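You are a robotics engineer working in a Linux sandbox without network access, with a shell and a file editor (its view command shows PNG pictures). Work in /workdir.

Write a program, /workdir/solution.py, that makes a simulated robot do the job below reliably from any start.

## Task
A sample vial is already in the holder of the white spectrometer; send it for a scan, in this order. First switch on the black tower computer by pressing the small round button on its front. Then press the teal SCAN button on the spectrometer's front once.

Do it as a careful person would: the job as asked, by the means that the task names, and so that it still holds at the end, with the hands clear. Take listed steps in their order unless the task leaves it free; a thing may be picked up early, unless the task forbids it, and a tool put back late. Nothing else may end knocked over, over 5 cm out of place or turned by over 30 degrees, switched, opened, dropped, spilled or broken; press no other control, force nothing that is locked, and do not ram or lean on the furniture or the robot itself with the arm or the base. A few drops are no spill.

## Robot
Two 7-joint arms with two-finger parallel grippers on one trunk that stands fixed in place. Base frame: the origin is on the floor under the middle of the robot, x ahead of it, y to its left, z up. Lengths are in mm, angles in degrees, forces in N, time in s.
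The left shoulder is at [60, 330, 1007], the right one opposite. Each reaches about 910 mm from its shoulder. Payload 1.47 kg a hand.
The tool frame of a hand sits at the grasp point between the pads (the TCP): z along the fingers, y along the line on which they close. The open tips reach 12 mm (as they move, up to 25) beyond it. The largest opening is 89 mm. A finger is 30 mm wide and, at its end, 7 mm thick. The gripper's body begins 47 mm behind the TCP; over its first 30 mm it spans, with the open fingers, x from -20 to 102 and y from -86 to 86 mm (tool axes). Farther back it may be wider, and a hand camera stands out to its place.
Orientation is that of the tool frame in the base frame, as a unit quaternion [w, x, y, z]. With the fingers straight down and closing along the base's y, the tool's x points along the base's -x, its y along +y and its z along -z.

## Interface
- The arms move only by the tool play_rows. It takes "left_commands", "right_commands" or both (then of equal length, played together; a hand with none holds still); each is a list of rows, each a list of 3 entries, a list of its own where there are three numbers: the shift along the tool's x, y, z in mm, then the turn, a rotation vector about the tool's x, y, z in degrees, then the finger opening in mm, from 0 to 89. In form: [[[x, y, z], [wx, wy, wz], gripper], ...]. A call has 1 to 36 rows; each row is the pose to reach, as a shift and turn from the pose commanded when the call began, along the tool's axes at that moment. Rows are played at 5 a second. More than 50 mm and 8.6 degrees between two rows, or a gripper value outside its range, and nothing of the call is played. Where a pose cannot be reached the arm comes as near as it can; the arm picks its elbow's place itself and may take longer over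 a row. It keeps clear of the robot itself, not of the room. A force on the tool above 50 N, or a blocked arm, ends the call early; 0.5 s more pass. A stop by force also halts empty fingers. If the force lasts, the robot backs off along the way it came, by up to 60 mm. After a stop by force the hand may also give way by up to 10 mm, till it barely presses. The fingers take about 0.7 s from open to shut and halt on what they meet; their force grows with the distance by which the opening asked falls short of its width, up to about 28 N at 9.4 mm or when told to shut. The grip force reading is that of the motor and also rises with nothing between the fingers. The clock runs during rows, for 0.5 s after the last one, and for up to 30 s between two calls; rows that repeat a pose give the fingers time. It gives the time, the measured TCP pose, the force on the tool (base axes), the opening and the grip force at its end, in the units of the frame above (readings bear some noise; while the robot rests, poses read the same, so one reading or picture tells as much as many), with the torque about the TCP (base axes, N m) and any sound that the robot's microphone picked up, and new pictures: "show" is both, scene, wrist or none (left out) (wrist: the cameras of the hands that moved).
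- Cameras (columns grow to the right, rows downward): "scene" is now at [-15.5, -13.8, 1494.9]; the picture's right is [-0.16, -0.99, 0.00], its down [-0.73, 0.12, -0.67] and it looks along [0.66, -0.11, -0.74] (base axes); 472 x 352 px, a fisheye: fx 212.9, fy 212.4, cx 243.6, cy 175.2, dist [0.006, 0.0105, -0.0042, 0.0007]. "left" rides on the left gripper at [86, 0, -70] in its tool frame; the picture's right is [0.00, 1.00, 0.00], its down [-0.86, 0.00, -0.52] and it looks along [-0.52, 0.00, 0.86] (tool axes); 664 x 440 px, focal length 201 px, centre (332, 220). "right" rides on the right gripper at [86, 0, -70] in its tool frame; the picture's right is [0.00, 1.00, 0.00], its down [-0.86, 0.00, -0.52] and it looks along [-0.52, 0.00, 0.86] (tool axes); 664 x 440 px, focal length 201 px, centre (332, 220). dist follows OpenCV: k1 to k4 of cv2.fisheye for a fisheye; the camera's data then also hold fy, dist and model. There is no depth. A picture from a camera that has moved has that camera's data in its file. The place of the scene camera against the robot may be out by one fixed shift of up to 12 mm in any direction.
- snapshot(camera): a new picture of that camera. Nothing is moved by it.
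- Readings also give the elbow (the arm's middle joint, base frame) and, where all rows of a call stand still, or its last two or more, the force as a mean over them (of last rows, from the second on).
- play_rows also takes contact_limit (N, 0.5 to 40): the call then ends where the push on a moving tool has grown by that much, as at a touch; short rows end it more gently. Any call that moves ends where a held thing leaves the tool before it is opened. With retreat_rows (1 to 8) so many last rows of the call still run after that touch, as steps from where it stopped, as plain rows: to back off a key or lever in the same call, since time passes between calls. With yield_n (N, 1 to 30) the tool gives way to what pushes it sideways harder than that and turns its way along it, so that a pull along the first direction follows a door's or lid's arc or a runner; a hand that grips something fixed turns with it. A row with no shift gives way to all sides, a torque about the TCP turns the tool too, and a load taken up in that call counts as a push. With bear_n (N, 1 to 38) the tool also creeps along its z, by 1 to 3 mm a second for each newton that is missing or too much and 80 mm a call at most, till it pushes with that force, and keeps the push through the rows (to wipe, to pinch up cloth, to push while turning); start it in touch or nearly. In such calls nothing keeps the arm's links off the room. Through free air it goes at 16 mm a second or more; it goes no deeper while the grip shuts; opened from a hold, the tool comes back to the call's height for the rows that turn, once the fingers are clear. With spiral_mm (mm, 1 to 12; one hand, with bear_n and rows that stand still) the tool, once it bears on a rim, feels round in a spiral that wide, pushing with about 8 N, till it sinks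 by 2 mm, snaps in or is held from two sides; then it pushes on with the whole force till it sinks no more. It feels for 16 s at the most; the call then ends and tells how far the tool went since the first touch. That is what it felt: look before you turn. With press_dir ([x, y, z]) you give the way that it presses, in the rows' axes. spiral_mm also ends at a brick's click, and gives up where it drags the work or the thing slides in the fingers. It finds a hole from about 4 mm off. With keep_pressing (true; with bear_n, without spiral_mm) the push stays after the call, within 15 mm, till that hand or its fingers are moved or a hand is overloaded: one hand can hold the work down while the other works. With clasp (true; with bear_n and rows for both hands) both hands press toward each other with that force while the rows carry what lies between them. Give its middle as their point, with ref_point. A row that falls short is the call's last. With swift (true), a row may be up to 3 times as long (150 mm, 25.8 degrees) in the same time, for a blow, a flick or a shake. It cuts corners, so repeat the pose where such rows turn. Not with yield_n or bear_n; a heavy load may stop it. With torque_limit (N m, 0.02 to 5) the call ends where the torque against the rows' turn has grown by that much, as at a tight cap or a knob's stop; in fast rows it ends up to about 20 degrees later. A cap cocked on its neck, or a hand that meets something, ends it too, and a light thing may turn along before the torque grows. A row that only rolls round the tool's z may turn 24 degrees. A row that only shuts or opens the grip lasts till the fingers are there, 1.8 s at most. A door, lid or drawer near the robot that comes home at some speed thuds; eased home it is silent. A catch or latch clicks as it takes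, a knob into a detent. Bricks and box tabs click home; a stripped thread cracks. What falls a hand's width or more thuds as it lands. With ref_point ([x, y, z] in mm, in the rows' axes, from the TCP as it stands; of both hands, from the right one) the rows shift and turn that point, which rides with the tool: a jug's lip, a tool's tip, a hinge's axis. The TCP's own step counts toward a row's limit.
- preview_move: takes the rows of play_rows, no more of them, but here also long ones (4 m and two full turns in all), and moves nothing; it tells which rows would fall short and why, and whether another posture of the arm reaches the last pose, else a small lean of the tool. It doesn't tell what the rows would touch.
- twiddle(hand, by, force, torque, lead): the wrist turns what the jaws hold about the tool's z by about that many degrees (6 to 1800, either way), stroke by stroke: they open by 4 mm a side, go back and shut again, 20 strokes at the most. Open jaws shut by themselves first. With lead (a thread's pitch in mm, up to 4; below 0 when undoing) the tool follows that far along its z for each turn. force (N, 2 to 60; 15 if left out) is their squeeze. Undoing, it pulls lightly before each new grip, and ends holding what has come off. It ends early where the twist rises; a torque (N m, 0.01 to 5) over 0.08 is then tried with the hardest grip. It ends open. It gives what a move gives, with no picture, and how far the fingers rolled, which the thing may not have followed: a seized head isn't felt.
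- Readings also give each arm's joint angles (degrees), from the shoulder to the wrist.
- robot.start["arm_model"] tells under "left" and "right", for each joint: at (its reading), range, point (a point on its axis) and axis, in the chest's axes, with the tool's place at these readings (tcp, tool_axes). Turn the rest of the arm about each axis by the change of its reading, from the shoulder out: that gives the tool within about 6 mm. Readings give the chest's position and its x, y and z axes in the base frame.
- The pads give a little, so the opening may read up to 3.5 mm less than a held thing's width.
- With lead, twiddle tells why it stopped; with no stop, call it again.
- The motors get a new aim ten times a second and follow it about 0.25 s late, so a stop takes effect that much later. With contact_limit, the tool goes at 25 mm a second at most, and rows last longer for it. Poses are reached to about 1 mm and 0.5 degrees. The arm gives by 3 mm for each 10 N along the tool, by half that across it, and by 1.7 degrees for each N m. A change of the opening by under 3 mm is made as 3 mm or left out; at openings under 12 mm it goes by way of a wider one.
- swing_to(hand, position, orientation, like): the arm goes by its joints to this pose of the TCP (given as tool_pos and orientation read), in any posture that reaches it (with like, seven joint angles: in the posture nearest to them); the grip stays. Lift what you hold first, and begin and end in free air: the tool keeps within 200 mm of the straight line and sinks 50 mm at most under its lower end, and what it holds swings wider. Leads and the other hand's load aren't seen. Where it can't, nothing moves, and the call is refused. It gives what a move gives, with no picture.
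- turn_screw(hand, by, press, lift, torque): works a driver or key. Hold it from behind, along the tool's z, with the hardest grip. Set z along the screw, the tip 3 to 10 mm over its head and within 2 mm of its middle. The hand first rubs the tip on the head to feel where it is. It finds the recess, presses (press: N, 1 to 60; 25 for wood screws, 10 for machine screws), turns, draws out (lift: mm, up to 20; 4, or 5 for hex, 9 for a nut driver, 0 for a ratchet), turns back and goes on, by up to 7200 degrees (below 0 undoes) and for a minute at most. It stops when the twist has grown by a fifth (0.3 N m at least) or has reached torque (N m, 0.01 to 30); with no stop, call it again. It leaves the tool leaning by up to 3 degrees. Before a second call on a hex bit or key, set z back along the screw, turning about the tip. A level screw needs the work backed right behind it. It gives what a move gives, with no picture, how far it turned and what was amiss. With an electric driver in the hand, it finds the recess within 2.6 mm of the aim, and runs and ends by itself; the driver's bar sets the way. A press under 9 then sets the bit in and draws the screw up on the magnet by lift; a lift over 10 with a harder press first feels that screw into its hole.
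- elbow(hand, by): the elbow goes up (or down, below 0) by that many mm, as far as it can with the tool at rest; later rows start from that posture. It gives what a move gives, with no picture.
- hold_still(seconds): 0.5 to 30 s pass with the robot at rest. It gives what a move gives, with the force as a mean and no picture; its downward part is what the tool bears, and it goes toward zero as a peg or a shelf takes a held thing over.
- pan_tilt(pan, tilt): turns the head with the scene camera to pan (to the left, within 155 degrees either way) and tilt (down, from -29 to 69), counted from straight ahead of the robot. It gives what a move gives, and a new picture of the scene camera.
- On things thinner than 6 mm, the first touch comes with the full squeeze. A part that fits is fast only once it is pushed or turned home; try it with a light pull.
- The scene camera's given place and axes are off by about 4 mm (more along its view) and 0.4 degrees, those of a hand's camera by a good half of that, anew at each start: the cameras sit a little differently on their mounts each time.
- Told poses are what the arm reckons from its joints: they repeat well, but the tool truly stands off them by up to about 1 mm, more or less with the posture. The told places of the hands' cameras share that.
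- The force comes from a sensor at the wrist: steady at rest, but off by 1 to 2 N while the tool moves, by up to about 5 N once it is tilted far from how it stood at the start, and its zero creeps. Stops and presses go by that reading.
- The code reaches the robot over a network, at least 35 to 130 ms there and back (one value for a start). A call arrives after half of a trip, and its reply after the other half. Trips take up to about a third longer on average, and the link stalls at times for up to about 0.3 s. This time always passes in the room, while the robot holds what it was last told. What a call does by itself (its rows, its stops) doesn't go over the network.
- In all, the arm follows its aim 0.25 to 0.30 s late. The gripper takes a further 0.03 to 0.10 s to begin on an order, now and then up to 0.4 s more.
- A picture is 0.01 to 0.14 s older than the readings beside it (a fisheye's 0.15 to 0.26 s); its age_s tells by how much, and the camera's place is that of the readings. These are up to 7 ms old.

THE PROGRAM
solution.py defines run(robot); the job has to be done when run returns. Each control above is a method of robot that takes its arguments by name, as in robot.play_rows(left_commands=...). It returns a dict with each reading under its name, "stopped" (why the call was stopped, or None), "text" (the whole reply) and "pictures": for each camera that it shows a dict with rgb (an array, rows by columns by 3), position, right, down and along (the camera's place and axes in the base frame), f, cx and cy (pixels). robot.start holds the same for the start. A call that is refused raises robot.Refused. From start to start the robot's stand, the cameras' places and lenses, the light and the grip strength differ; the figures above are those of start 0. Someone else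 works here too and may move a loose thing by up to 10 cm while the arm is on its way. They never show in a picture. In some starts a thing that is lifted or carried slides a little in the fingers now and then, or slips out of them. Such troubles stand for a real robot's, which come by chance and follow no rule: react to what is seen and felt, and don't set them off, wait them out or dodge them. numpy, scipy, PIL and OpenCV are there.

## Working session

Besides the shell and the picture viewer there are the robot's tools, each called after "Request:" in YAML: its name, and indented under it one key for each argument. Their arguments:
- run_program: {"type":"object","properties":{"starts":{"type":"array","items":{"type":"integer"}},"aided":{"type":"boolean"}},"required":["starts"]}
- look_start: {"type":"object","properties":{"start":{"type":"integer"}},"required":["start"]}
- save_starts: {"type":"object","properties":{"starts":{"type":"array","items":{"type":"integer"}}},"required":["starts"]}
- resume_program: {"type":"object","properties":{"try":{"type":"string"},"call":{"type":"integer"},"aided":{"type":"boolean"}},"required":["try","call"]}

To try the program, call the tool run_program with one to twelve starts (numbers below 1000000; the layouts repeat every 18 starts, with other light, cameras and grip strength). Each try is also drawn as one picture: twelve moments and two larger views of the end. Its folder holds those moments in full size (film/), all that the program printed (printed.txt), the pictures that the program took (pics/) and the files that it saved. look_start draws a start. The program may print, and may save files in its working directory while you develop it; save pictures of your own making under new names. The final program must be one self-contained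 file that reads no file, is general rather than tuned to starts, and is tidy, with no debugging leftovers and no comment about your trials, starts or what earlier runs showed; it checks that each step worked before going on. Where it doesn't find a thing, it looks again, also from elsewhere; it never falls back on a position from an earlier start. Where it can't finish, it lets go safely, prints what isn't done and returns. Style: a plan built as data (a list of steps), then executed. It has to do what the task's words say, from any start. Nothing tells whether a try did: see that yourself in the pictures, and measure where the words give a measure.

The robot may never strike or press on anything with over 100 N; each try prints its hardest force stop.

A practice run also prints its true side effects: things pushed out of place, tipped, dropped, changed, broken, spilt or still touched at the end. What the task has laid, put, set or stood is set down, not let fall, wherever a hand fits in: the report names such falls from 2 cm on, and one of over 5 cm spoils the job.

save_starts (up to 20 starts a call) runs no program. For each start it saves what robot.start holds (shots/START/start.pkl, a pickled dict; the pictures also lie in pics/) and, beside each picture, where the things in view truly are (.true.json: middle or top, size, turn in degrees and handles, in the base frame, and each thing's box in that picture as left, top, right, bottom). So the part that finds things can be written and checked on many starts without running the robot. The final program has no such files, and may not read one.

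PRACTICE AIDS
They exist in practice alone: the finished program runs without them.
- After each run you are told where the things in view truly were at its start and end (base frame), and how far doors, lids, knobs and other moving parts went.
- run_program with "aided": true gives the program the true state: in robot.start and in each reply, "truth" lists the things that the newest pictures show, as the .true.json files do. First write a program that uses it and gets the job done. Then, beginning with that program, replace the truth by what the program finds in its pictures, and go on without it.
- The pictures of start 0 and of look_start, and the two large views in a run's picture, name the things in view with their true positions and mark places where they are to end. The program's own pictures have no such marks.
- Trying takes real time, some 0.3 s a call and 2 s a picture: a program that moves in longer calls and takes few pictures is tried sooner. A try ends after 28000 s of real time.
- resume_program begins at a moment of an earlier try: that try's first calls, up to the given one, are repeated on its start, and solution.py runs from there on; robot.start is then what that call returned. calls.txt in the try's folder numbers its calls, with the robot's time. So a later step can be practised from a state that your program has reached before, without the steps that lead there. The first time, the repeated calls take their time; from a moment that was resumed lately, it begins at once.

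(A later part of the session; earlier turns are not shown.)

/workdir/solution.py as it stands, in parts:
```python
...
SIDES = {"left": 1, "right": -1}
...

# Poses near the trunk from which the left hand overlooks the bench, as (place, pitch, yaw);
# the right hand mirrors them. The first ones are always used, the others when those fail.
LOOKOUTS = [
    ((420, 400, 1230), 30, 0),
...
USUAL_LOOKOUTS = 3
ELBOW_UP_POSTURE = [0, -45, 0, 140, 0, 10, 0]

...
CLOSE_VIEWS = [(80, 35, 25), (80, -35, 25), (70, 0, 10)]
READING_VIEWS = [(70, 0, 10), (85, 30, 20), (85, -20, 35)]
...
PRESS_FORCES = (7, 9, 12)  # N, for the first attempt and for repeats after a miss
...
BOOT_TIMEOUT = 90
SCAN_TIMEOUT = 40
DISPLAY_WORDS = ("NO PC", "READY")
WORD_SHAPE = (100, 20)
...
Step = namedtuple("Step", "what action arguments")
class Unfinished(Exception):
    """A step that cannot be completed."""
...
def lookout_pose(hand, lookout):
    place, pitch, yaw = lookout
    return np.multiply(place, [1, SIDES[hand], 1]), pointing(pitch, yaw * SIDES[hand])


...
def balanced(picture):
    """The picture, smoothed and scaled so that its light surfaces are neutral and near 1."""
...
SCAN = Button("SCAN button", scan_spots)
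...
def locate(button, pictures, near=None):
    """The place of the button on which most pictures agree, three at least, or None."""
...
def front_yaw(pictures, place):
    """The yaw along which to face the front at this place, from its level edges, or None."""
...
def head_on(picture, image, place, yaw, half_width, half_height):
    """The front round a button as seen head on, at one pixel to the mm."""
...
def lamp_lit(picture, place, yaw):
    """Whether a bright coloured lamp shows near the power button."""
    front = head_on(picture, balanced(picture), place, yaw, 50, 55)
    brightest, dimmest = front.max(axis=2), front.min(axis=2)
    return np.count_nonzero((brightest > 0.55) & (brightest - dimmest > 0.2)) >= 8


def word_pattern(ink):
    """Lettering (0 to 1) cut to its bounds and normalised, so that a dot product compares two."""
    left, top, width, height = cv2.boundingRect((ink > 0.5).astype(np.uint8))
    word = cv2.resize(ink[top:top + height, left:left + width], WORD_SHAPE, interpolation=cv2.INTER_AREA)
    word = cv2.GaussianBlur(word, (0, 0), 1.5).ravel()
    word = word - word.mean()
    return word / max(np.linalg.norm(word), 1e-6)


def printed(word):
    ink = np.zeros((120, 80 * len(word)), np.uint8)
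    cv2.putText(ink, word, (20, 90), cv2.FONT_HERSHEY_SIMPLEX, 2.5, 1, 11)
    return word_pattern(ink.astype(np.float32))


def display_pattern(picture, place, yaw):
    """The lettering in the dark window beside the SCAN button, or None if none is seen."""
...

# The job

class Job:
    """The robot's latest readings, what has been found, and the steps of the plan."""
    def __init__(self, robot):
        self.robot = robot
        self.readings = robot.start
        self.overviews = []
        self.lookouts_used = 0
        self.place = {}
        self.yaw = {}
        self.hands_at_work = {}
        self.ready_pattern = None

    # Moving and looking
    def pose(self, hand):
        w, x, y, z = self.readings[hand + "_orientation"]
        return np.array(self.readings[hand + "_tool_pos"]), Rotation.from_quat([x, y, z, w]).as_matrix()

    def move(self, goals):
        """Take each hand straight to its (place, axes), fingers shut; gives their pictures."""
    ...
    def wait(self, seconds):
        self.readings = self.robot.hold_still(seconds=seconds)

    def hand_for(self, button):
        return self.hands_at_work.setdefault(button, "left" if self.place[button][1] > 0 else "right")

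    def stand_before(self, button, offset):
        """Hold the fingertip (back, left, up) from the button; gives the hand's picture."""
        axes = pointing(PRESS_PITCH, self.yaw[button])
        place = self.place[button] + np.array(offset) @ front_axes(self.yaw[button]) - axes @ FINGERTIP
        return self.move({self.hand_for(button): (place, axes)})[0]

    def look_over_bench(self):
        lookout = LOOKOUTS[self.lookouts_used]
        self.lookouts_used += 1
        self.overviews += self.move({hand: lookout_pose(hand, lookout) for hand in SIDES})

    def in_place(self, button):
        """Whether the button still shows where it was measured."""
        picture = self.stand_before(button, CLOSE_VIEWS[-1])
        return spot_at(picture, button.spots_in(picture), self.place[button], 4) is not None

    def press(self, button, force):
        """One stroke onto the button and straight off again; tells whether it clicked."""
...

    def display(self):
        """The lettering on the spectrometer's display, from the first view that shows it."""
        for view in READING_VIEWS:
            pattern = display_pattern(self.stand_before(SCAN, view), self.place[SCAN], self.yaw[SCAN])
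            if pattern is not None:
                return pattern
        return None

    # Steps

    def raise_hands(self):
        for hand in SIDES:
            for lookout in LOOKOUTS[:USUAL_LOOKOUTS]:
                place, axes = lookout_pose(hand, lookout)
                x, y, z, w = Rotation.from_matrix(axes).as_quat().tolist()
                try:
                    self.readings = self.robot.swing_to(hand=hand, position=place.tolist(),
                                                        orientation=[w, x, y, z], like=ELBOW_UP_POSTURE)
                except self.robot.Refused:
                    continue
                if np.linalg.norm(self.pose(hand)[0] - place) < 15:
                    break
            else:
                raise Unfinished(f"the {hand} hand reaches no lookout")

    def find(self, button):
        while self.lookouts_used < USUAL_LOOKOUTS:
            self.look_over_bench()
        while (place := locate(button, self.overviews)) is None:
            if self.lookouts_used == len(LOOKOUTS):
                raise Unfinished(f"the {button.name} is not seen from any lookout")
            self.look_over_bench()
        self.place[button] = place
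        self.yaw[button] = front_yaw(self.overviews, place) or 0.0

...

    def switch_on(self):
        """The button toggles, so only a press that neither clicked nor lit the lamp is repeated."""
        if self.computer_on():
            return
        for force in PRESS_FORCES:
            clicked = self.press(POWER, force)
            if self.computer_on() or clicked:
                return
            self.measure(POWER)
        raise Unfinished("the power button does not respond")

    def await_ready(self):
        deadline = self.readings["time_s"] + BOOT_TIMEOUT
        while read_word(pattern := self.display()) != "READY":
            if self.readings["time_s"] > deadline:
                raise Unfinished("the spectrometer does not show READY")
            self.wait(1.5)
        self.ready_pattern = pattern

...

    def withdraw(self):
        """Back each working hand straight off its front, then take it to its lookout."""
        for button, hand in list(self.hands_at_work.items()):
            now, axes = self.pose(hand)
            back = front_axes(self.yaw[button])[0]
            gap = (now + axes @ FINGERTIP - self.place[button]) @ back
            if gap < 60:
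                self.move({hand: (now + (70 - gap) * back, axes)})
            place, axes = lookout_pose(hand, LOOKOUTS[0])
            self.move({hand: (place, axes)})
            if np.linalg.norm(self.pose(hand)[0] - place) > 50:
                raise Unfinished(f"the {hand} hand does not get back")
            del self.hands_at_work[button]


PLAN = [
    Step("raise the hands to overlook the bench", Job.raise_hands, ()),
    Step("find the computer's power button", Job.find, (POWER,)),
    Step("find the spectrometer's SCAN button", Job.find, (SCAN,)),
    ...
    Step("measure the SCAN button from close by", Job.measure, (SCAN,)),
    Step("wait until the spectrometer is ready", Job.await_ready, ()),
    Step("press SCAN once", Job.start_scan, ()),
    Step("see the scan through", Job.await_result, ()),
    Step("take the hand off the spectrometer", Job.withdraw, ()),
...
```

```bash
cd /workdir; cat > off.py <<'E'
import pickle,glob,cv2,numpy as np,time
import solution as S
np.set_printoptions(precision=1,suppress=True)
for f in sorted(glob.glob('runs/004*/log.pkl')):
    B,C,L=pickle.load(open(f,'rb'))
    sv=[p for t,h,_,p in L if t=='survey']
    print(f)
    for b,T,hand in((S.POWER,B,'left'),(S.SCAN,C,'right')):
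        t0=time.time();P=S.locate(b,sv);dt=time.time()-t0
        cl=[p for t,h,_,p in L if t=='close' and h==hand]
        Q=S.locate(b,cl,near=T)
        print('  ',b.name[:5],[len(b.spots_in(p)) for p in sv],None if P is None else P-T,round(S.front_yaw(sv,T) or 99,1),'close',[len(b.spots_in(p)) for p in cl],None if Q is None else Q-T,round(S.front_yaw(cl,T) or 99,1),round(dt,2))
    print('   lamp',[int(S.lamp_lit(p,B+[3,0,0],0)) for t,h,_,p in L if h=='left' and t!='survey'],end=' ')
    pats=[S.display_pattern(p,C+[3,0,0],0) for t,h,_,p in L if h=='right' and t!='survey']
    print(' '.join('None' if q is None else '%.2f/%.2f'%(q@S.printed('NO PC'),q@S.printed('READY')) for q in pats))
    print('   succ',' '.join('%.3f'%(a@b) for a,b in zip(pats,pats[1:]) if a is not None and b is not None))
E
python3 off.py
```

```text
runs/004_start1/log.pkl
   power [1, 0, 1, 1, 1, 1] [4.5 0.4 1.1] 0.2 close [1, 1, 2] [2.  1.1 1.3] 0.1 0.12
   SCAN  [1, 2, 1, 2, 1, 1] [ 6.6 -1.2  2.2] -0.0 close [1, 3, 2] [ 4.9 -0.5  1.1] -0.0 0.11
   lamp [0, 0, 0, 1] 0.78/0.17 0.80/0.17 0.79/0.18 0.76/0.15 0.09/0.83 0.09/0.82 0.09/0.83 -0.01/0.08 0.01/0.11 0.05/-0.01 0.05/-0.02 0.05/-0.03
   succ 0.994 0.981 0.967 -0.029 1.000 0.978 0.114 0.959 0.478 0.018 0.947
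runs/004_start13/log.pkl
   power [2, 0, 2, 1, 2, 1] [-0.8  0.1  4. ] -0.2 close [2, 2, 2] [ 1.6 -0.7  2.3] 0.2 0.12
   SCAN  [1, 2, 1, 2, 1, 1] [1.  2.  6.1] 0.2 close [2, 1, 1] [ 3.5  2.4 -1.5] 0.1 0.11
   lamp [0, 0, 0, 1] 0.80/0.17 0.82/0.18 0.81/0.19 0.81/0.19 0.12/0.82 0.12/0.82 0.12/0.82 -0.00/0.13 0.02/0.15 0.06/-0.03 0.06/-0.04 0.06/-0.04
   succ 0.986 0.990 0.999 0.027 1.000 1.000 0.171 0.878 -0.033 1.000 1.000
runs/004_start16/log.pkl
   power [3, 0, 2, 1, 1, 1] [0.2 0.9 7.1] -1.0 close [3, 4, 3] [ 2.6 -2.6  4.6] -0.4 0.1
   SCAN  [1, 2, 1, 2, 1, 1] [5.2 3.9 1.1] -0.2 close [1, 2, 1] [3. 2. 2.] -0.5 0.09
   lamp [0, 0, 0, 1] 0.77/0.14 0.77/0.14 0.77/0.15 0.80/0.16 0.11/0.88 0.11/0.88 0.11/0.88 -0.01/0.13 0.03/0.16 0.06/-0.02 0.06/-0.02 0.06/-0.02
   succ 0.973 0.992 0.976 0.001 1.000 1.000 0.195 0.869 0.007 1.000 1.000
runs/004_start2/log.pkl
   power [2, 0, 2, 1, 2, 1] [ 6.7  1.  -3. ] -0.1 close [11, 10, 8] [ 5.8  1.2 -4.2] 0.4 0.1
   SCAN  [1, 2, 1, 2, 1, 1] [ 9.5 -1.5 -4.6] 0.1 close [1, 1, 1] [ 6.4 -1.7  0.7] -0.3 0.11
   lamp [0, 0, 0, 1] 0.80/0.17 0.81/0.17 0.78/0.14 0.80/0.15 0.09/0.85 0.09/0.85 0.09/0.85 0.02/0.10 0.04/0.09 0.05/-0.03 0.05/-0.02 0.05/-0.03
   succ 0.995 0.981 0.968 -0.027 1.000 1.000 0.154 0.933 -0.004 0.999 0.999
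runs/004_start3/log.pkl
   power [2, 0, 3, 1, 2, 1] [-1.  -0.3 -0.2] 0.0 close [3, 3, 2] [ 5.4 -0.7 -4. ] -0.1 0.1
   SCAN  [1, 3, 1, 2, 1, 1] [3.  1.5 0.2] 0.0 close [2, 1, 2] [5.5 1.9 0.3] 0.6 0.09
   lamp [0, 0, 0, 1] 0.80/0.14 0.77/0.11 0.80/0.14 0.79/0.13 0.08/0.83 0.08/0.83 0.08/0.83 0.04/0.10 0.03/0.12 0.07/-0.03 0.07/-0.03 0.07/-0.03
   succ 0.966 0.987 0.999 -0.054 1.000 1.000 0.149 0.860 0.007 0.999 1.000
runs/004_start4/log.pkl
   power [1, 0, 1, 1, 1, 1] [3.2 2.3 4.2] -0.4 close [1, 1, 3] [4.3 0.5 2.8] -0.0 0.09
   SCAN  [1, 2, 1, 2, 1, 1] [7.2 2.7 0.9] -0.0 close [2, 1, 1] [ 6.4  1.1 -0.6] -0.1 0.1
   lamp [0, 0, 0, 1] 0.78/0.16 0.77/0.17 0.80/0.18 0.80/0.18 0.11/0.80 0.11/0.80 0.10/0.80 0.03/0.11 0.02/0.13 0.05/-0.02 0.06/-0.02 0.06/-0.02
   succ 0.980 0.977 1.000 -0.011 1.000 1.000 0.139 0.870 -0.025 1.000 0.999
runs/004_start5/log.pkl
   power [3, 0, 2, 1, 3, 1] [-1.4 -0.9  3.8] -0.1 close [2, 5, 3] [ 0.9 -0.6  1.9] 0.0 0.1
   SCAN  [1, 2, 1, 2, 1, 1] [ 1.9 -0.2  3.4] 0.1 close [1, 1, 1] [ 1.8 -0.8  4.6] 0.4 0.09
   lamp [0, 0, 0, 1] 0.78/0.15 0.79/0.16 0.80/0.15 0.80/0.16 0.14/0.88 0.14/0.88 0.14/0.88 0.07/0.15 0.04/0.12 0.03/-0.00 0.07/-0.03 0.07/-0.03
   succ 0.964 0.980 0.991 0.038 1.000 1.000 0.203 0.900 0.464 -0.000 1.000
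runs/004_start6/log.pkl
   power [2, 0, 3, 1, 4, 1] [ 0.8 -1.1  1.3] -0.2 close [7, 5, 2] [0.8 0.5 1.8] -0.2 0.1
   SCAN  [1, 2, 1, 2, 1, 1] [ 1.1 -2.2  3. ] 0.2 close [1, 1, 1] [ 2.3 -1.9  0.8] 0.3 0.09
   lamp [0, 0, 0, 1] 0.81/0.15 0.81/0.16 0.80/0.15 0.80/0.15 0.10/0.85 0.10/0.86 0.10/0.86 0.00/0.10 0.07/0.14 0.03/-0.02 0.07/0.01 0.07/0.01
   succ 0.967 0.984 0.999 -0.015 1.000 1.000 0.165 0.930 0.513 0.056 1.000
runs/004_start7/log.pkl
   power [1, 0, 1, 1, 1, 1] [ 4.9 -0.1 -0.3] 0.2 close [1, 1, 2] [ 0.2 -0.1  1.6] 0.6 0.1
   SCAN  [1, 2, 1, 2, 1, 1] [ 6.1 -1.9  4.2] 0.4 close [2, 2, 2] [ 9.5 -0.6  2.4] 0.1 0.09
   lamp [0, 0, 0, 1] 0.81/0.13 0.77/0.10 0.81/0.12 0.81/0.12 0.07/0.82 0.07/0.82 0.07/0.83 0.13/0.13 0.07/0.10 0.06/-0.03 0.08/-0.08 0.08/-0.08
   succ 0.969 0.966 0.999 -0.077 1.000 1.000 0.178 0.891 0.555 0.187 1.000
runs/004_start8/log.pkl
   power [2, 0, 2, 1, 1, 1] [ 1.  -0.2  5.8] -0.0 close [2, 2, 3] [ 6.9 -1.1  1. ] 0.0 0.09
   SCAN  [1, 2, 1, 2, 1, 1] [5.5 2.3 3.4] 0.0 close [2, 2, 1] [5.8 0.6 3.9] 0.0 0.09
   lamp [0, 0, 0, 1] 0.76/0.15 0.80/0.15 0.81/0.14 0.81/0.13 0.11/0.85 0.11/0.85 0.11/0.85 0.02/0.11 0.02/0.14 0.06/-0.05 0.06/-0.04 0.06/-0.05
   succ 0.960 0.977 1.000 -0.032 1.000 1.000 0.170 0.864 -0.023 1.000 1.000
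```

```bash
cd /workdir; python3 - <<'E'
s=open('solution.py').read()
def rep(a,b):
    global s
    assert s.count(a)==1,a
    s=s.replace(a,b)
def between(a,b,new):
    global s
    i=s.index(a);j=s.index(b,i);s=s[:i]+new+s[j:]
between('# Poses near the trunk','ELBOW_UP_POSTURE','''# Poses near the trunk from which the left hand overlooks the bench, as (place, pitch, yaw).
# The right hand mirrors them.
LOOKOUTS = [
    ((420, 400, 1230), 30, 0),
    ((420, 340, 1300), 30, 0),
    ((430, 280, 1210), 30, 0),
]
SPARE_LOOKOUTS = [
    ((430, 260, 1300), 25, -15),
    ((400, 480, 1300), 25, 15),
    ((420, 520, 1220), 20, 25),
    ((440, 400, 1190), 20, 0),
]
''')
rep('DISPLAY_WORDS = ("NO PC", "READY")','DISPLAY_WORDS = ("NO PC", "READY", "SCAN")\nOTHER_TEXT = "other text"')
between('def word_pattern','# The job','''def cropped(ink):
    left, top, width, height = cv2.boundingRect((ink > 0.5).astype(np.uint8))
    return ink[top:top + height, left:left + width].astype(np.float32)


def word_pattern(ink):
    """Lettering at a standard size, normalised so that a dot product compares two words."""
    word = cv2.resize(ink, WORD_SHAPE, interpolation=cv2.INTER_AREA)
    word = cv2.GaussianBlur(word, (0, 0), 1.5).ravel()
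    word = word - word.mean()
    return word / max(np.linalg.norm(word), 1e-6)


def likeness(ink, word):
    """How well the lettering begins with this word, 1 at best."""
    model = np.zeros((120, 80 * len(word)), np.uint8)
    cv2.putText(model, word, (20, 90), cv2.FONT_HERSHEY_SIMPLEX, 2.5, 1, 11)
    pattern = word_pattern(cropped(model))
    height, width = ink.shape
    return max(pattern @ word_pattern(ink[:, :end]) for end in range(min(3 * height, width), width + 1))


def display_ink(picture, place, yaw):
    """The lettering (0 to 1) in the dark window beside the SCAN button, or None if none is seen."""
    grey = head_on(picture, picture["rgb"].astype(np.float32).mean(axis=2), place, yaw, 220, 60)
    housing = np.median(grey[40:81, 190:251])
    dark = (grey < 0.5 * housing).astype(np.uint8)
    contours, _ = cv2.findContours(dark, cv2.RETR_EXTERNAL, cv2.CHAIN_APPROX_SIMPLE)
    for contour in sorted(contours, key=cv2.contourArea, reverse=True):
        _, _, width, height = cv2.boundingRect(contour)
        if height < 15 or width < 2 * height or cv2.contourArea(contour) < 0.75 * width * height:
            continue
        window = np.zeros_like(dark)
        cv2.drawContours(window, [cv2.convexHull(contour)], -1, 1, cv2.FILLED)
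        window = cv2.erode(window, np.ones((7, 7), np.uint8)) > 0
        black, white = np.percentile(grey[window], [10, 98])
        if white > black + 0.5 * housing:
            return cropped(window * np.clip((grey - black) / (white - black), 0, 1))
    return None


def first_word(ink):
    score, word = max((likeness(ink, word), word) for word in DISPLAY_WORDS)
    return word if score > 0.55 else OTHER_TEXT


''')
rep('''        self.lookouts_used = 0
''','')
rep('''        self.ready_pattern = None
''','')
between('    def look_over_bench','    def in_place','''    def look_closely(self, button):
        """Measure the button and its front from close by; tells whether that succeeded."""
        for further in (0, 0, 30):
            pictures = [self.stand_before(button, np.add(view, (further, 0, further)))
                        for view in CLOSE_VIEWS]
            place = locate(button, pictures, near=self.place[button])
            if place is None:
                continue
            change = np.linalg.norm(place - self.place[button])
            yaw = front_yaw(pictures, place)
            self.place[button] = place
            self.yaw[button] = self.yaw[button] if yaw is None else yaw
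            if change < 20:
                return True
        return False

''')
between('    def display(self)','    # Steps','''    def display(self):
        """What the spectrometer's display begins with, or None if no view shows it."""
        for view in READING_VIEWS:
            ink = display_ink(self.stand_before(SCAN, view), self.place[SCAN], self.yaw[SCAN])
            if ink is not None:
                return first_word(ink)
        return None

''')
rep('LOOKOUTS[:USUAL_LOOKOUTS]','LOOKOUTS')
between('    def find(self','    def switch_on','''    def survey(self, lookouts):
        for lookout in lookouts:
            self.overviews += self.move({hand: lookout_pose(hand, lookout) for hand in SIDES})

    def find(self, button):
        spare = list(SPARE_LOOKOUTS)
        while (place := locate(button, self.overviews)) is None:
            if not spare:
                raise Unfinished(f"the {button.name} is not seen from any lookout")
            self.survey([spare.pop(0)])
        self.place[button] = place
        self.yaw[button] = front_yaw(self.overviews, place) or 0.0

    def measure(self, button):
        if self.look_closely(button):
            return
        self.withdraw()
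        self.overviews = []
        self.survey(LOOKOUTS + SPARE_LOOKOUTS)
        self.find(button)
        if not self.look_closely(button):
            raise Unfinished(f"the {button.name} is not confirmed from close by")

''')
between('    def await_ready','    def withdraw','''    def await_display(self, text, timeout):
        deadline = self.readings["time_s"] + timeout
        while (shown := self.display()) != text:
            if self.readings["time_s"] > deadline:
                raise Unfinished(f"the display shows {shown or 'nothing legible'} instead of {text}")
            self.wait(1.5)

    def start_scan(self):
        """A press is repeated only if it did not click and the display still reads READY."""
        for force in PRESS_FORCES:
            clicked = self.press(SCAN, force)
            shown = self.display()
            if shown in ("SCAN", RESULT):
                return
            if clicked or shown != "READY":
                raise Unfinished("SCAN was pressed, but the display shows no scan")
            self.measure(SCAN)
        raise Unfinished("the SCAN button does not respond")

''')
s=s.replace('OTHER_TEXT = "other text"','RESULT = "a result"  # any other lettering').replace('OTHER_TEXT','RESULT')
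rep('''    Step("find the computer's power button"''','''    Step("look over the bench", Job.survey, (LOOKOUTS,)),
    Step("find the computer's power button"''')
rep('Job.await_ready, ()','Job.await_display, ("READY", BOOT_TIMEOUT)')
rep('Job.await_result, ()','Job.await_display, (RESULT, SCAN_TIMEOUT)')
rep('raise the hands to overlook the bench','raise the hands')
open('solution.py','w').write(s)
E
cat > off2.py <<'E'
import pickle,glob,cv2,numpy as np,time
import solution as S
for f in sorted(glob.glob('runs/004*/log.pkl')):
    B,C,L=pickle.load(open(f,'rb'))
    o=[]
    for t,h,_,p in L:
        if h=='left' and t!='survey':
            fr=S.head_on(p,S.balanced(p),B+[3,0,0],0,50,55);b,d=fr.max(2),fr.min(2)
            o.append('%.2f/%.2f/%d'%(b.max(),(b-d).max(),((b>.55)&(b-d>.2)).sum()))
    print(o)
    inks=[S.display_ink(p,C+[3,0,0],0) for t,h,_,p in L if h=='right' and t!='survey'][2:]
    print(' '.join('None' if q is None else '/'.join('%2d'%(100*S.likeness(q,w)) for w in S.DISPLAY_WORDS) for q in inks))
E
python3 off2.py
```

```text
['0.78/0.07/0', '0.79/0.06/0', '0.75/0.03/0', '1.00/0.26/60']
79/32/25 75/28/26 30/82/44 30/82/44 30/83/44 20/27/87 20/33/86 17/33/85 17/29/44 16/25/44
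['0.75/0.02/0', '0.76/0.02/0', '0.77/0.03/0', '1.22/0.54/67']
80/34/27 80/34/27 30/81/46 30/81/46 30/81/45 25/37/86 24/37/86 15/30/43 15/30/43 15/30/43
['0.72/0.02/0', '0.71/0.02/0', '0.74/0.03/0', '1.20/0.52/73']
77/30/25 82/33/27 29/88/43 29/88/43 29/88/44 21/32/82 21/37/81 18/30/42 18/29/42 18/30/42
['0.68/0.02/0', '0.67/0.02/0', '0.68/0.03/0', '1.24/0.61/81']
79/28/28 81/33/30 28/85/42 28/85/42 28/85/42 23/27/83 22/34/84 15/27/44 15/27/44 15/26/44
['0.71/0.02/0', '0.70/0.02/0', '0.73/0.02/0', '1.21/0.57/71']
79/28/27 79/28/28 34/83/41 34/83/41 34/83/41 20/28/78 17/34/78 19/24/41 18/24/41 18/25/41
['0.74/0.02/0', '0.73/0.02/0', '0.75/0.02/0', '1.18/0.54/66']
80/30/26 80/30/26 31/80/43 31/80/43 31/80/43 25/30/86 25/38/86 15/29/43 15/29/43 16/29/43
['0.68/0.02/0', '0.68/0.02/0', '0.69/0.02/0', '1.22/0.58/86']
81/29/28 81/31/27 32/88/45 33/88/45 32/88/45 23/27/84 23/32/85 18/32/84 15/27/44 15/26/43
['0.71/0.02/0', '0.72/0.02/0', '0.72/0.03/0', '1.23/0.60/87']
81/31/29 81/31/28 29/85/44 29/85/44 29/85/44 21/29/88 26/35/83 18/29/83 18/29/43 18/29/43
['0.75/0.02/0', '0.72/0.02/0', '0.76/0.03/0', '1.23/0.52/66']
82/29/26 81/29/26 30/82/41 30/82/41 30/82/41 18/26/76 17/29/76 15/29/73 14/24/38 14/24/38
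['0.67/0.02/0', '0.68/0.03/0', '0.69/0.04/0', '1.27/0.63/75']
82/30/28 82/30/28 31/84/43 30/85/43 31/85/43 23/29/86 23/40/85 13/22/43 13/22/43 13/22/43
```

```bash
cd /workdir; sed -i 's/brightest - dimmest > 0.2)/brightest - dimmest > 0.13)/; s/score > 0.55 else/score > 0.58 else/' solution.py; python3 -c "import solution"
```

```text
(no output)
```

Request:
run_program:
  starts: [12,15,14,17,9,10]

```text
start 12: the program ran to its end; ended at 69 s after 28 calls; force stops 0; side effects: none; picture: runs/005_start12/film.png
truly, at the start (base frame, mm): raman spectrometer scan button middle [701.0, -175.0, 970.0], slid to -0.0 (shut 0.0, open 3.0)
truly, at the end (base frame, mm): computer power button middle [761.0, 280.0, 1070.0], slid to -0.0 (shut 0.0, open 3.0); raman spectrometer scan button middle [701.0, -175.0, 970.0], slid to -0.0 (shut 0.0, open 3.0); vial cap middle [720.0, -299.0, 955.0], turned -90.0 degrees; sample vial middle [720.0, -300.0, 929.0], turned -90.0 degrees
truly, parts that move: raman spectrometer scan button slides from 0 (shut) to 3 (open) mm: -0 at the start, -0 to -0 on the way, -0 at the end; computer power button slides from 0 (shut) to 3 (open) mm: -0 at the start, -0 to -0 on the way, -0 at the end; raman spectrometer lid turns from 0 (shut) to 62 (open) degrees: -0 at the start, -0 to -0 on the way, -0 at the end
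Done: the computer is on and the sample has been scanned.

start 15: the program ran to its end; ended at 71 s after 28 calls; force stops 0; side effects: none; picture: runs/005_start15/film.png
truly, at the start (base frame, mm): raman spectrometer scan button middle [651.0, -225.0, 970.0], slid to -0.0 (shut 0.0, open 3.0)
truly, at the end (base frame, mm): computer power button middle [711.0, 230.0, 1070.0], slid to -0.0 (shut 0.0, open 3.0); raman spectrometer scan button middle [651.0, -225.0, 970.0], slid to -0.0 (shut 0.0, open 3.0); vial cap middle [670.0, -349.0, 955.0], turned -90.0 degrees; sample vial middle [670.0, -350.0, 929.0], turned -90.0 degrees; beaker middle [700.0, -580.0, 948.0], turned -90.0 degrees; vial cap middle [770.0, -373.0, 955.0], turned -90.0 degrees; computer mouse middle [740.0, 450.0, 919.0], turned -80.0 degrees
truly, parts that move: raman spectrometer scan button slides from 0 (shut) to 3 (open) mm: -0 at the start, -0 to -0 on the way, -0 at the end; computer power button slides from 0 (shut) to 3 (open) mm: -0 at the start, -0 to -0 on the way, -0 at the end; raman spectrometer lid turns from 0 (shut) to 62 (open) degrees: -0 at the start, -0 to -0 on the way, -0 at the end
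Done: the computer is on and the sample has been scanned.

start 14: the program ran to its end; ended at 71 s after 28 calls; force stops 0; side effects: none; picture: runs/005_start14/film.png
truly, at the start (base frame, mm): raman spectrometer scan button middle [701.0, -175.0, 970.0], slid to -0.0 (shut 0.0, open 3.0)
truly, at the end (base frame, mm): computer power button middle [761.0, 280.0, 1070.0], slid to -0.0 (shut 0.0, open 3.0); raman spectrometer scan button middle [701.0, -175.0, 970.0], slid to -0.0 (shut 0.0, open 3.0); vial cap middle [720.0, -299.0, 955.0], turned -90.0 degrees; sample vial middle [720.0, -300.0, 929.0], turned -90.0 degrees
truly, parts that move: raman spectrometer scan button slides from 0 (shut) to 3 (open) mm: -0 at the start, -0 to -0 on the way, -0 at the end; computer power button slides from 0 (shut) to 3 (open) mm: -0 at the start, -0 to -0 on the way, -0 at the end; raman spectrometer lid turns from 0 (shut) to 62 (open) degrees: -0 at the start, -0 to -0 on the way, -0 at the end
Done: the computer is on and the sample has been scanned.

start 17: the program ran to its end; ended at 69 s after 28 calls; force stops 0; side effects: none; picture: runs/005_start17/film.png
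truly, at the start (base frame, mm): raman spectrometer scan button middle [651.0, -225.0, 970.0], slid to -0.0 (shut 0.0, open 3.0)
truly, at the end (base frame, mm): computer power button middle [711.0, 230.0, 1070.0], slid to -0.0 (shut 0.0, open 3.0); raman spectrometer scan button middle [651.0, -225.0, 970.0], slid to -0.0 (shut 0.0, open 3.0); vial cap middle [670.0, -349.0, 955.0], turned -90.0 degrees; sample vial middle [670.0, -350.0, 929.0], turned -90.0 degrees; beaker middle [700.0, -580.0, 948.0], turned -90.0 degrees; vial cap middle [770.0, -373.0, 955.0], turned -90.0 degrees; computer mouse middle [740.0, 450.0, 919.0], turned -80.0 degrees
truly, parts that move: raman spectrometer scan button slides from 0 (shut) to 3 (open) mm: -0 at the start, -0 to -0 on the way, -0 at the end; computer power button slides from 0 (shut) to 3 (open) mm: -0 at the start, -0 to -0 on the way, -0 at the end; raman spectrometer lid turns from 0 (shut) to 62 (open) degrees: -0 at the start, -0 to -0 on the way, -0 at the end
Done: the computer is on and the sample has been scanned.

start 9: the program ran to its end; ended at 67 s after 28 calls; force stops 0; side effects: none; picture: runs/005_start9/film.png
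truly, at the start (base frame, mm): computer power button middle [661.0, 230.0, 1070.0], slid to -0.0 (shut 0.0, open 3.0); raman spectrometer scan button middle [601.0, -225.0, 970.0], slid to -0.0 (shut 0.0, open 3.0); vial cap middle [620.0, -349.0, 955.0], turned -90.0 degrees
truly, at the end (base frame, mm): computer power button middle [661.0, 230.0, 1070.0], slid to -0.0 (shut 0.0, open 3.0); raman spectrometer scan button middle [601.0, -225.0, 970.0], slid to -0.0 (shut 0.0, open 3.0); vial cap middle [620.0, -349.0, 955.0], turned -90.0 degrees; sample vial middle [620.0, -350.0, 929.0], turned -90.0 degrees; vial cap middle [720.0, -373.0, 955.0], turned -90.0 degrees; beaker middle [650.0, -580.0, 948.0], turned -90.0 degrees; computer mouse middle [690.0, 450.0, 919.0], turned -80.0 degrees; sample vial middle [720.0, -374.0, 929.0], turned -90.0 degrees
truly, parts that move: computer power button slides from 0 (shut) to 3 (open) mm: -0 at the start, -0 to -0 on the way, -0 at the end; raman spectrometer scan button slides from 0 (shut) to 3 (open) mm: -0 at the start, -0 to -0 on the way, -0 at the end; raman spectrometer lid turns from 0 (shut) to 62 (open) degrees: -0 at the start, -0 to -0 on the way, -0 at the end
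Done: the computer is on and the sample has been scanned.

start 10: the program ran to its end; ended at 70 s after 28 calls; force stops 0; side effects: none; picture: runs/005_start10/film.png
truly, at the start (base frame, mm): computer power button middle [761.0, 280.0, 1070.0], slid to -0.0 (shut 0.0, open 3.0); raman spectrometer scan button middle [701.0, -175.0, 970.0], slid to -0.0 (shut 0.0, open 3.0)
truly, at the end (base frame, mm): computer power button middle [761.0, 280.0, 1070.0], slid to -0.0 (shut 0.0, open 3.0); raman spectrometer scan button middle [701.0, -175.0, 970.0], slid to -0.0 (shut 0.0, open 3.0); vial cap middle [720.0, -299.0, 955.0], turned -90.0 degrees; sample vial middle [720.0, -300.0, 929.0], turned -90.0 degrees
truly, parts that move: computer power button slides from 0 (shut) to 3 (open) mm: -0 at the start, -0 to -0 on the way, -0 at the end; raman spectrometer scan button slides from 0 (shut) to 3 (open) mm: -0 at the start, -0 to -0 on the way, -0 at the end; raman spectrometer lid turns from 0 (shut) to 62 (open) degrees: -0 at the start, -0 to -0 on the way, -0 at the end
Done: the computer is on and the sample has been scanned.
```

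View /workdir/runs/005_start9/film.png

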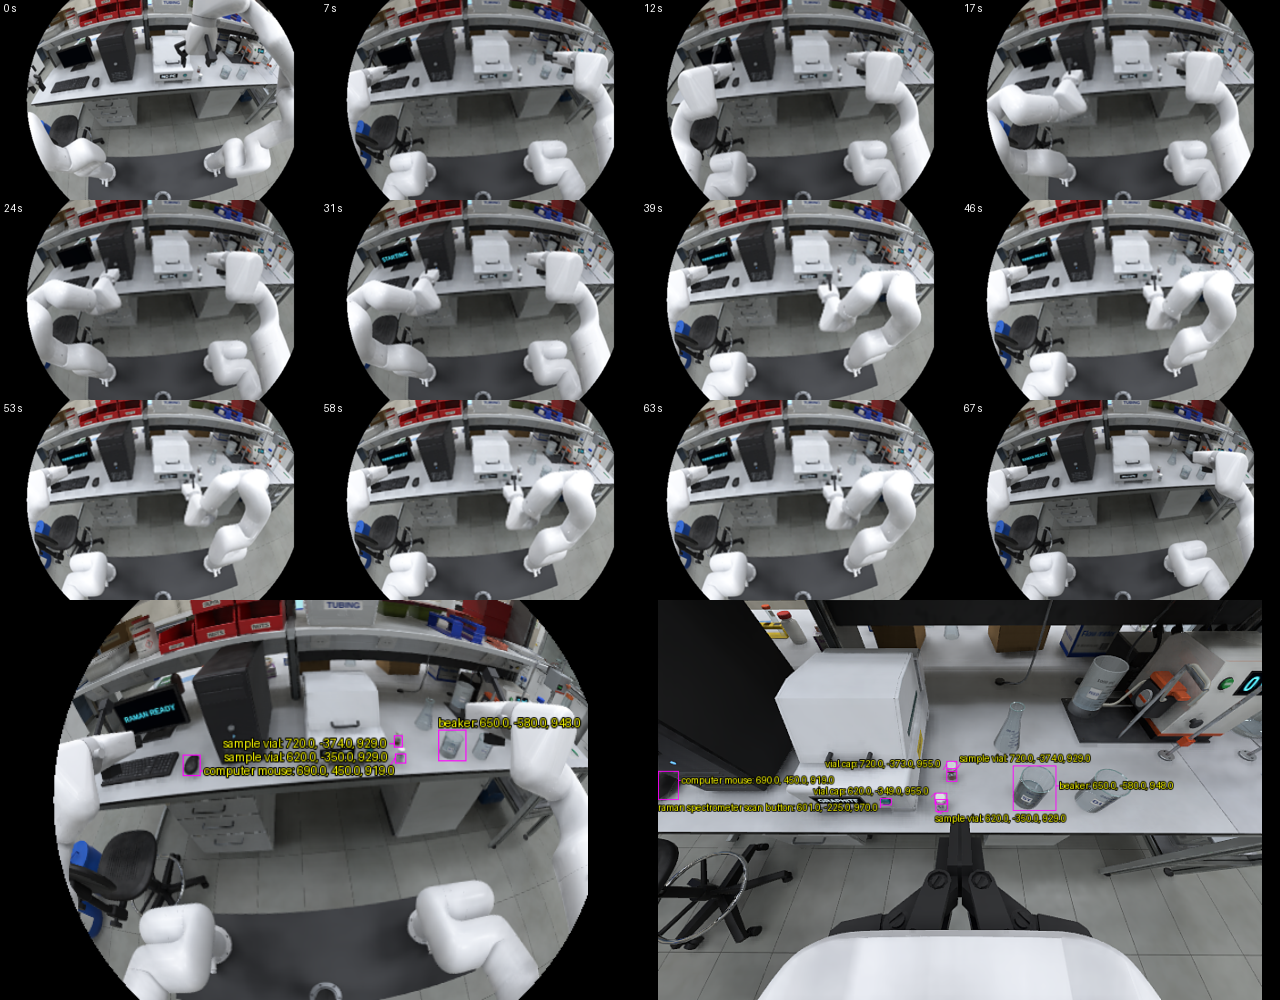

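```bash
cd /workdir; cat runs/005_start9/calls.txt | tr '\n' ';'; ls runs/005_start9/pics/*.png | xargs -n1 basename | tr '\n' ' '
cat > check.py <<'E'
import sys,glob,cv2,numpy as np
rows=[]
for d in sorted(sum([glob.glob(f'runs/{a}_*') for a in sys.argv[1:]],[])):
    L=sorted(glob.glob(d+'/pics/*_left.png'));R=sorted(glob.glob(d+'/pics/*_right.png'))
    a=cv2.resize(cv2.imread(L[-2])[20:260,0:420],(210,120),interpolation=cv2.INTER_AREA);cv2.putText(a,d[5:],(2,115),0,.45,(0,255,255))
    b=cv2.resize(cv2.imread(L[-1])[0:240,20:440],(210,120),interpolation=cv2.INTER_AREA)
    cr=[cv2.resize(cv2.imread(f)[150:250,90:370],(168,60),interpolation=cv2.INTER_AREA) for f in R[-11:-1]]
    e=cv2.resize(cv2.imread(R[-1])[60:260,60:410],(210,120),interpolation=cv2.INTER_AREA)
    rows.append(np.hstack([a,b,np.vstack([np.hstack(cr[:5]),np.hstack(cr[5:])]),e]))
cv2.imwrite('a.png',np.vstack(rows))
E
python3 check.py 005
```

```text
1 3.9 s swing_to;2 6.9 s swing_to;3 8.5 s play_rows;4 10.3 s play_rows;5 12.3 s play_rows;6 15.7 s play_rows;7 17.3 s play_rows;8 18.9 s play_rows;9 20.7 s play_rows;10 22.3 s play_rows;11 23.9 s play_rows;12 30.8 s play_rows;13 32.4 s play_rows;14 35.8 s play_rows;15 39.5 s play_rows;16 41.1 s play_rows;17 42.7 s play_rows;18 44.5 s play_rows;19 46.1 s play_rows;20 47.7 s play_rows;21 53.0 s play_rows;22 54.5 s play_rows;23 56.1 s play_rows;24 58.2 s hold_still;25 59.8 s play_rows;26 61.9 s hold_still;27 63.5 s play_rows;28 67.3 s play_rows;000_left.png 000_right.png 000_scene.png 004_left.png 004_right.png 005_left.png 005_right.png 006_left.png 006_right.png 008_left.png 009_left.png 011_left.png 012_left.png 013_left.png 014_left.png 018_left.png 019_left.png 020_right.png 022_right.png 023_right.png 024_right.png 025_right.png 027_right.png 030_right.png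 031_right.png 034_right.png 036_right.png 038_right.png 
```

View /workdir/a.png

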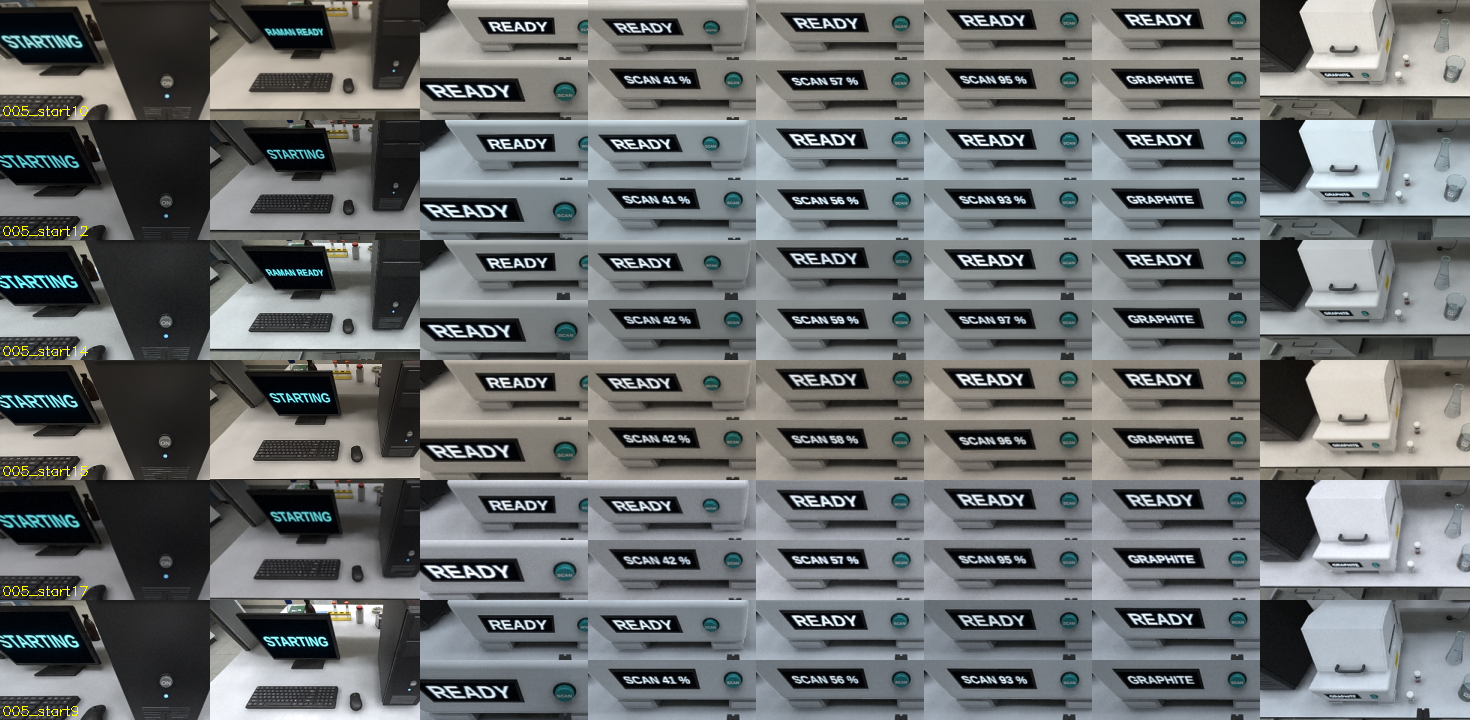

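```bash
cd /workdir; cp solution.py good1.py; cat >> solution.py <<'E'

_run=run
def run(robot):
    state={'close':set(),'press':set()}
    lc,pr,mv=Job.look_closely,Job.press,Job.move
    def look_closely(self,b):
        if b not in state['close']:
            state['close'].add(b); self.stand_before(b,CLOSE_VIEWS[0]); return False
        if b not in state['press']: self.yaw[b]=12.0
        ok=lc(self,b); print('measured',b.name,ok,self.place[b].round(1),round(self.yaw[b],1)); return ok
    def press(self,b,f):
        if b not in state['press']:
            state['press'].add(b); self.place[b]=self.place[b]+[0,-28,0]
            ip=Job.in_place; Job.in_place=lambda s,b:True
            c=pr(self,b,f); Job.in_place=ip
        else: c=pr(self,b,f)
        print('press',b.name,f,c,self.readings['stopped'],self.readings.get('heard'),[k for k in self.readings if 'touch' in k],self.readings[self.hand_for(b)+'_elbow']); return c
    def move(self,goals):
        p=mv(self,goals)
        for h,(pl,ax) in goals.items():
            e=np.linalg.norm(self.pose(h)[0]-pl)
            if e>3: print('short',h,pl.round(),round(e,1))
        if 'heard' in self.readings: print('heard',self.readings['heard'])
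        return p
    Job.look_closely,Job.press,Job.move=look_closely,press,move
    _run(robot)
E
cat > stress.py <<'E'
import pickle,glob,cv2,numpy as np
import good1 as S
rng=np.random.default_rng(0)
def deg(p,blur,gain,gamma,cast,noise):
    a=p['rgb'].astype(np.float32)/255
    a=cv2.GaussianBlur(a,(0,0),blur)**gamma*gain*cast+rng.normal(0,noise,a.shape)
    return dict(p,rgb=(np.clip(a,0,1)*255).astype(np.uint8))
n=bad=0
for f in sorted(glob.glob('runs/004*/log.pkl')):
    B,C,L0=pickle.load(open(f,'rb'))
    for k in range(6):
        par=(rng.uniform(.3,1.1),rng.uniform(.55,1.35),rng.uniform(.75,1.3),rng.uniform(.88,1.12,3),rng.uniform(0,.03))
        L=[(t,h,deg(p,*par)) for t,h,_,p in L0];msg=[]
        for b,T,hand in((S.POWER,B,'left'),(S.SCAN,C,'right')):
            P=S.locate(b,[p for t,h,p in L if t=='survey']);Q=S.locate(b,[p for t,h,p in L if t=='close' and h==hand],near=T)
            if P is None or np.linalg.norm(P-T)>15: msg.append((b.name,'far',P))
            if Q is None or np.abs(Q-T-[4,0,0]).max()>7: msg.append((b.name,'close',None if Q is None else Q-T))
        lamp=[int(S.lamp_lit(p,B+[3,0,0],0)) for t,h,p in L if h=='left' and t!='survey']
        if lamp!=[0,0,0,1]: msg.append(lamp)
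        def words(L): return [None if (i:=S.display_ink(p,C+[3,0,0],0)) is None else S.first_word(i) for t,h,p in L if h=='right' and t!='survey']
        w,w0=words(L),words([(t,h,p) for t,h,_,p in L0])
        if w!=w0: msg.append(w)
        n+=1
        if msg: bad+=1;print(f[9:-8],np.round(np.hstack(par),2),msg)
print(bad,'of',n)
E
python3 stress.py
```

```text
start1 [1.02 1.17 1.23 0.95 1.11 1.11 0.  ] [('SCAN button', 'close', None), [1, 1, 1, 1]]
start1 [0.33 1.14 0.77 0.89 1.   0.98 0.03] [[1, 1, 0, 1]]
2 of 60
```

Request:
run_program:
  starts: [0,1,2]
  aided: true

```text
start 0: the program ran to its end; ended at 155 s after 64 calls; force stops 0; side effects: none; picture: runs/006_start0/film.png
truly, at the start (base frame, mm): computer power button middle [661.0, 230.0, 1070.0], slid to -0.0 (shut 0.0, open 3.0); raman spectrometer scan button middle [601.0, -225.0, 970.0], slid to -0.0 (shut 0.0, open 3.0)
truly, at the end (base frame, mm): computer power button middle [661.0, 230.0, 1070.0], slid to -0.0 (shut 0.0, open 3.0); raman spectrometer scan button middle [601.0, -225.0, 970.0], slid to -0.0 (shut 0.0, open 3.0); vial cap middle [620.0, -349.0, 955.0], turned -90.0 degrees; sample vial middle [620.0, -350.0, 929.0], turned -90.0 degrees; computer mouse middle [690.0, 450.0, 919.0], turned -80.0 degrees; vial cap middle [720.0, -373.0, 955.0], turned -90.0 degrees; beaker middle [650.0, -580.0, 948.0], turned -90.0 degrees; sample vial middle [720.0, -374.0, 929.0], turned -90.0 degrees
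truly, parts that move: computer power button slides from 0 (shut) to 3 (open) mm: -0 at the start, -0 to -0 on the way, -0 at the end; raman spectrometer scan button slides from 0 (shut) to 3 (open) mm: -0 at the start, -0 to -0 on the way, -0 at the end; raman spectrometer lid turns from 0 (shut) to 62 (open) degrees: -0 at the start, -0 to -0 on the way, -0 at the end
measured power button True [ 659.3  229.2 1071.6] 0.8
press power button 7 False None None ['a touch in row 28; it went on from row 30'] [65.1, 202.0, 1276.1]
measured power button True [ 660.1  229.6 1071.1] 0.2
press power button 9 True None click ['a touch in row 24; it went on from row 30'] [78.0, 242.0, 1291.0]
measured SCAN button True [ 602.2 -227.2  974. ] 0.4
press SCAN button 7 False None None ['a touch in row 26; it went on from row 30'] [154.0, -277.0, 1284.8]
measured SCAN button True [ 601.3 -227.   974.4] 0.2
press SCAN button 9 True None click ['a touch in row 24; it went on from row 30'] [150.9, -265.9, 1283.0]
Done: the computer is on and the sample has been scanned.

start 1: the program ran to its end; ended at 157 s after 64 calls; force stops 0; side effects: none; picture: runs/006_start1/film.png
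truly, at the start (base frame, mm): computer power button middle [761.0, 280.0, 1070.0], slid to -0.0 (shut 0.0, open 3.0); raman spectrometer scan button middle [701.0, -175.0, 970.0], slid to -0.0 (shut 0.0, open 3.0)
truly, at the end (base frame, mm): computer power button middle [761.0, 280.0, 1070.0], slid to -0.0 (shut 0.0, open 3.0); raman spectrometer scan button middle [701.0, -175.0, 970.0], slid to -0.0 (shut 0.0, open 3.0); vial cap middle [720.0, -299.0, 955.0], turned -90.0 degrees; sample vial middle [720.0, -300.0, 929.0], turned -90.0 degrees
truly, parts that move: computer power button slides from 0 (shut) to 3 (open) mm: -0 at the start, -0 to -0 on the way, -0 at the end; raman spectrometer scan button slides from 0 (shut) to 3 (open) mm: -0 at the start, -0 to -0 on the way, -0 at the end; raman spectrometer lid turns from 0 (shut) to 62 (open) degrees: -0 at the start, -0 to -0 on the way, -0 at the end
measured power button True [ 760.   281.3 1071.3] 0.4
press power button 7 False None None ['a touch in row 28; it went on from row 30'] [162.9, 229.1, 1268.1]
measured power button True [ 760.   281.3 1071.7] 0.3
press power button 9 True None click ['a touch in row 24; it went on from row 30'] [167.1, 239.8, 1270.0]
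measured SCAN button True [ 702.8 -175.7  971.7] -0.0
press SCAN button 7 False None None ['a touch in row 26; it went on from row 30'] [195.9, -230.0, 1251.9]
measured SCAN button True [ 703.6 -175.5  970.8] -0.1
press SCAN button 9 True None click ['a touch in row 21; it went on from row 30'] [192.9, -218.0, 1248.9]
Done: the computer is on and the sample has been scanned.

start 2: the program ran to its end; ended at 153 s after 64 calls; force stops 0; side effects: none; picture: runs/006_start2/film.png
truly, at the start (base frame, mm): computer power button middle [711.0, 230.0, 1070.0], slid to -0.0 (shut 0.0, open 3.0); raman spectrometer scan button middle [651.0, -225.0, 970.0], slid to -0.0 (shut 0.0, open 3.0); vial cap middle [670.0, -349.0, 955.0], turned -90.0 degrees
truly, at the end (base frame, mm): computer power button middle [711.0, 230.0, 1070.0], slid to -0.0 (shut 0.0, open 3.0); raman spectrometer scan button middle [651.0, -225.0, 970.0], slid to -0.0 (shut 0.0, open 3.0); vial cap middle [670.0, -349.0, 955.0], turned -90.0 degrees; sample vial middle [670.0, -350.0, 929.0], turned -90.0 degrees; computer mouse middle [740.0, 450.0, 919.0], turned -80.0 degrees; beaker middle [700.0, -580.0, 948.0], turned -90.0 degrees; vial cap middle [770.0, -373.0, 955.0], turned -90.0 degrees
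truly, parts that move: computer power button slides from 0 (shut) to 3 (open) mm: -0 at the start, -0 to -0 on the way, -0 at the end; raman spectrometer scan button slides from 0 (shut) to 3 (open) mm: -0 at the start, -0 to -0 on the way, -0 at the end; raman spectrometer lid turns from 0 (shut) to 62 (open) degrees: -0 at the start, -0 to -0 on the way, -0 at the end
measured power button True [ 713.1  231.4 1066.5] 0.3
press power button 7 False None None ['a touch in row 25; it went on from row 30'] [112.8, 190.1, 1263.9]
measured power button True [ 713.8  231.1 1066.6] 0.2
press power button 9 True None click ['a touch in row 21; it went on from row 30'] [117.0, 211.1, 1273.8]
measured SCAN button True [ 654.  -226.3  970.5] -0.3
press SCAN button 7 False None None ['a touch in row 24; it went on from row 30'] [175.0, -246.9, 1268.9]
measured SCAN button True [ 654.2 -226.7  970.6] -0.2
press SCAN button 9 True None click ['a touch in row 21; it went on from row 30'] [169.1, -236.1, 1268.0]
Done: the computer is on and the sample has been scanned.
```

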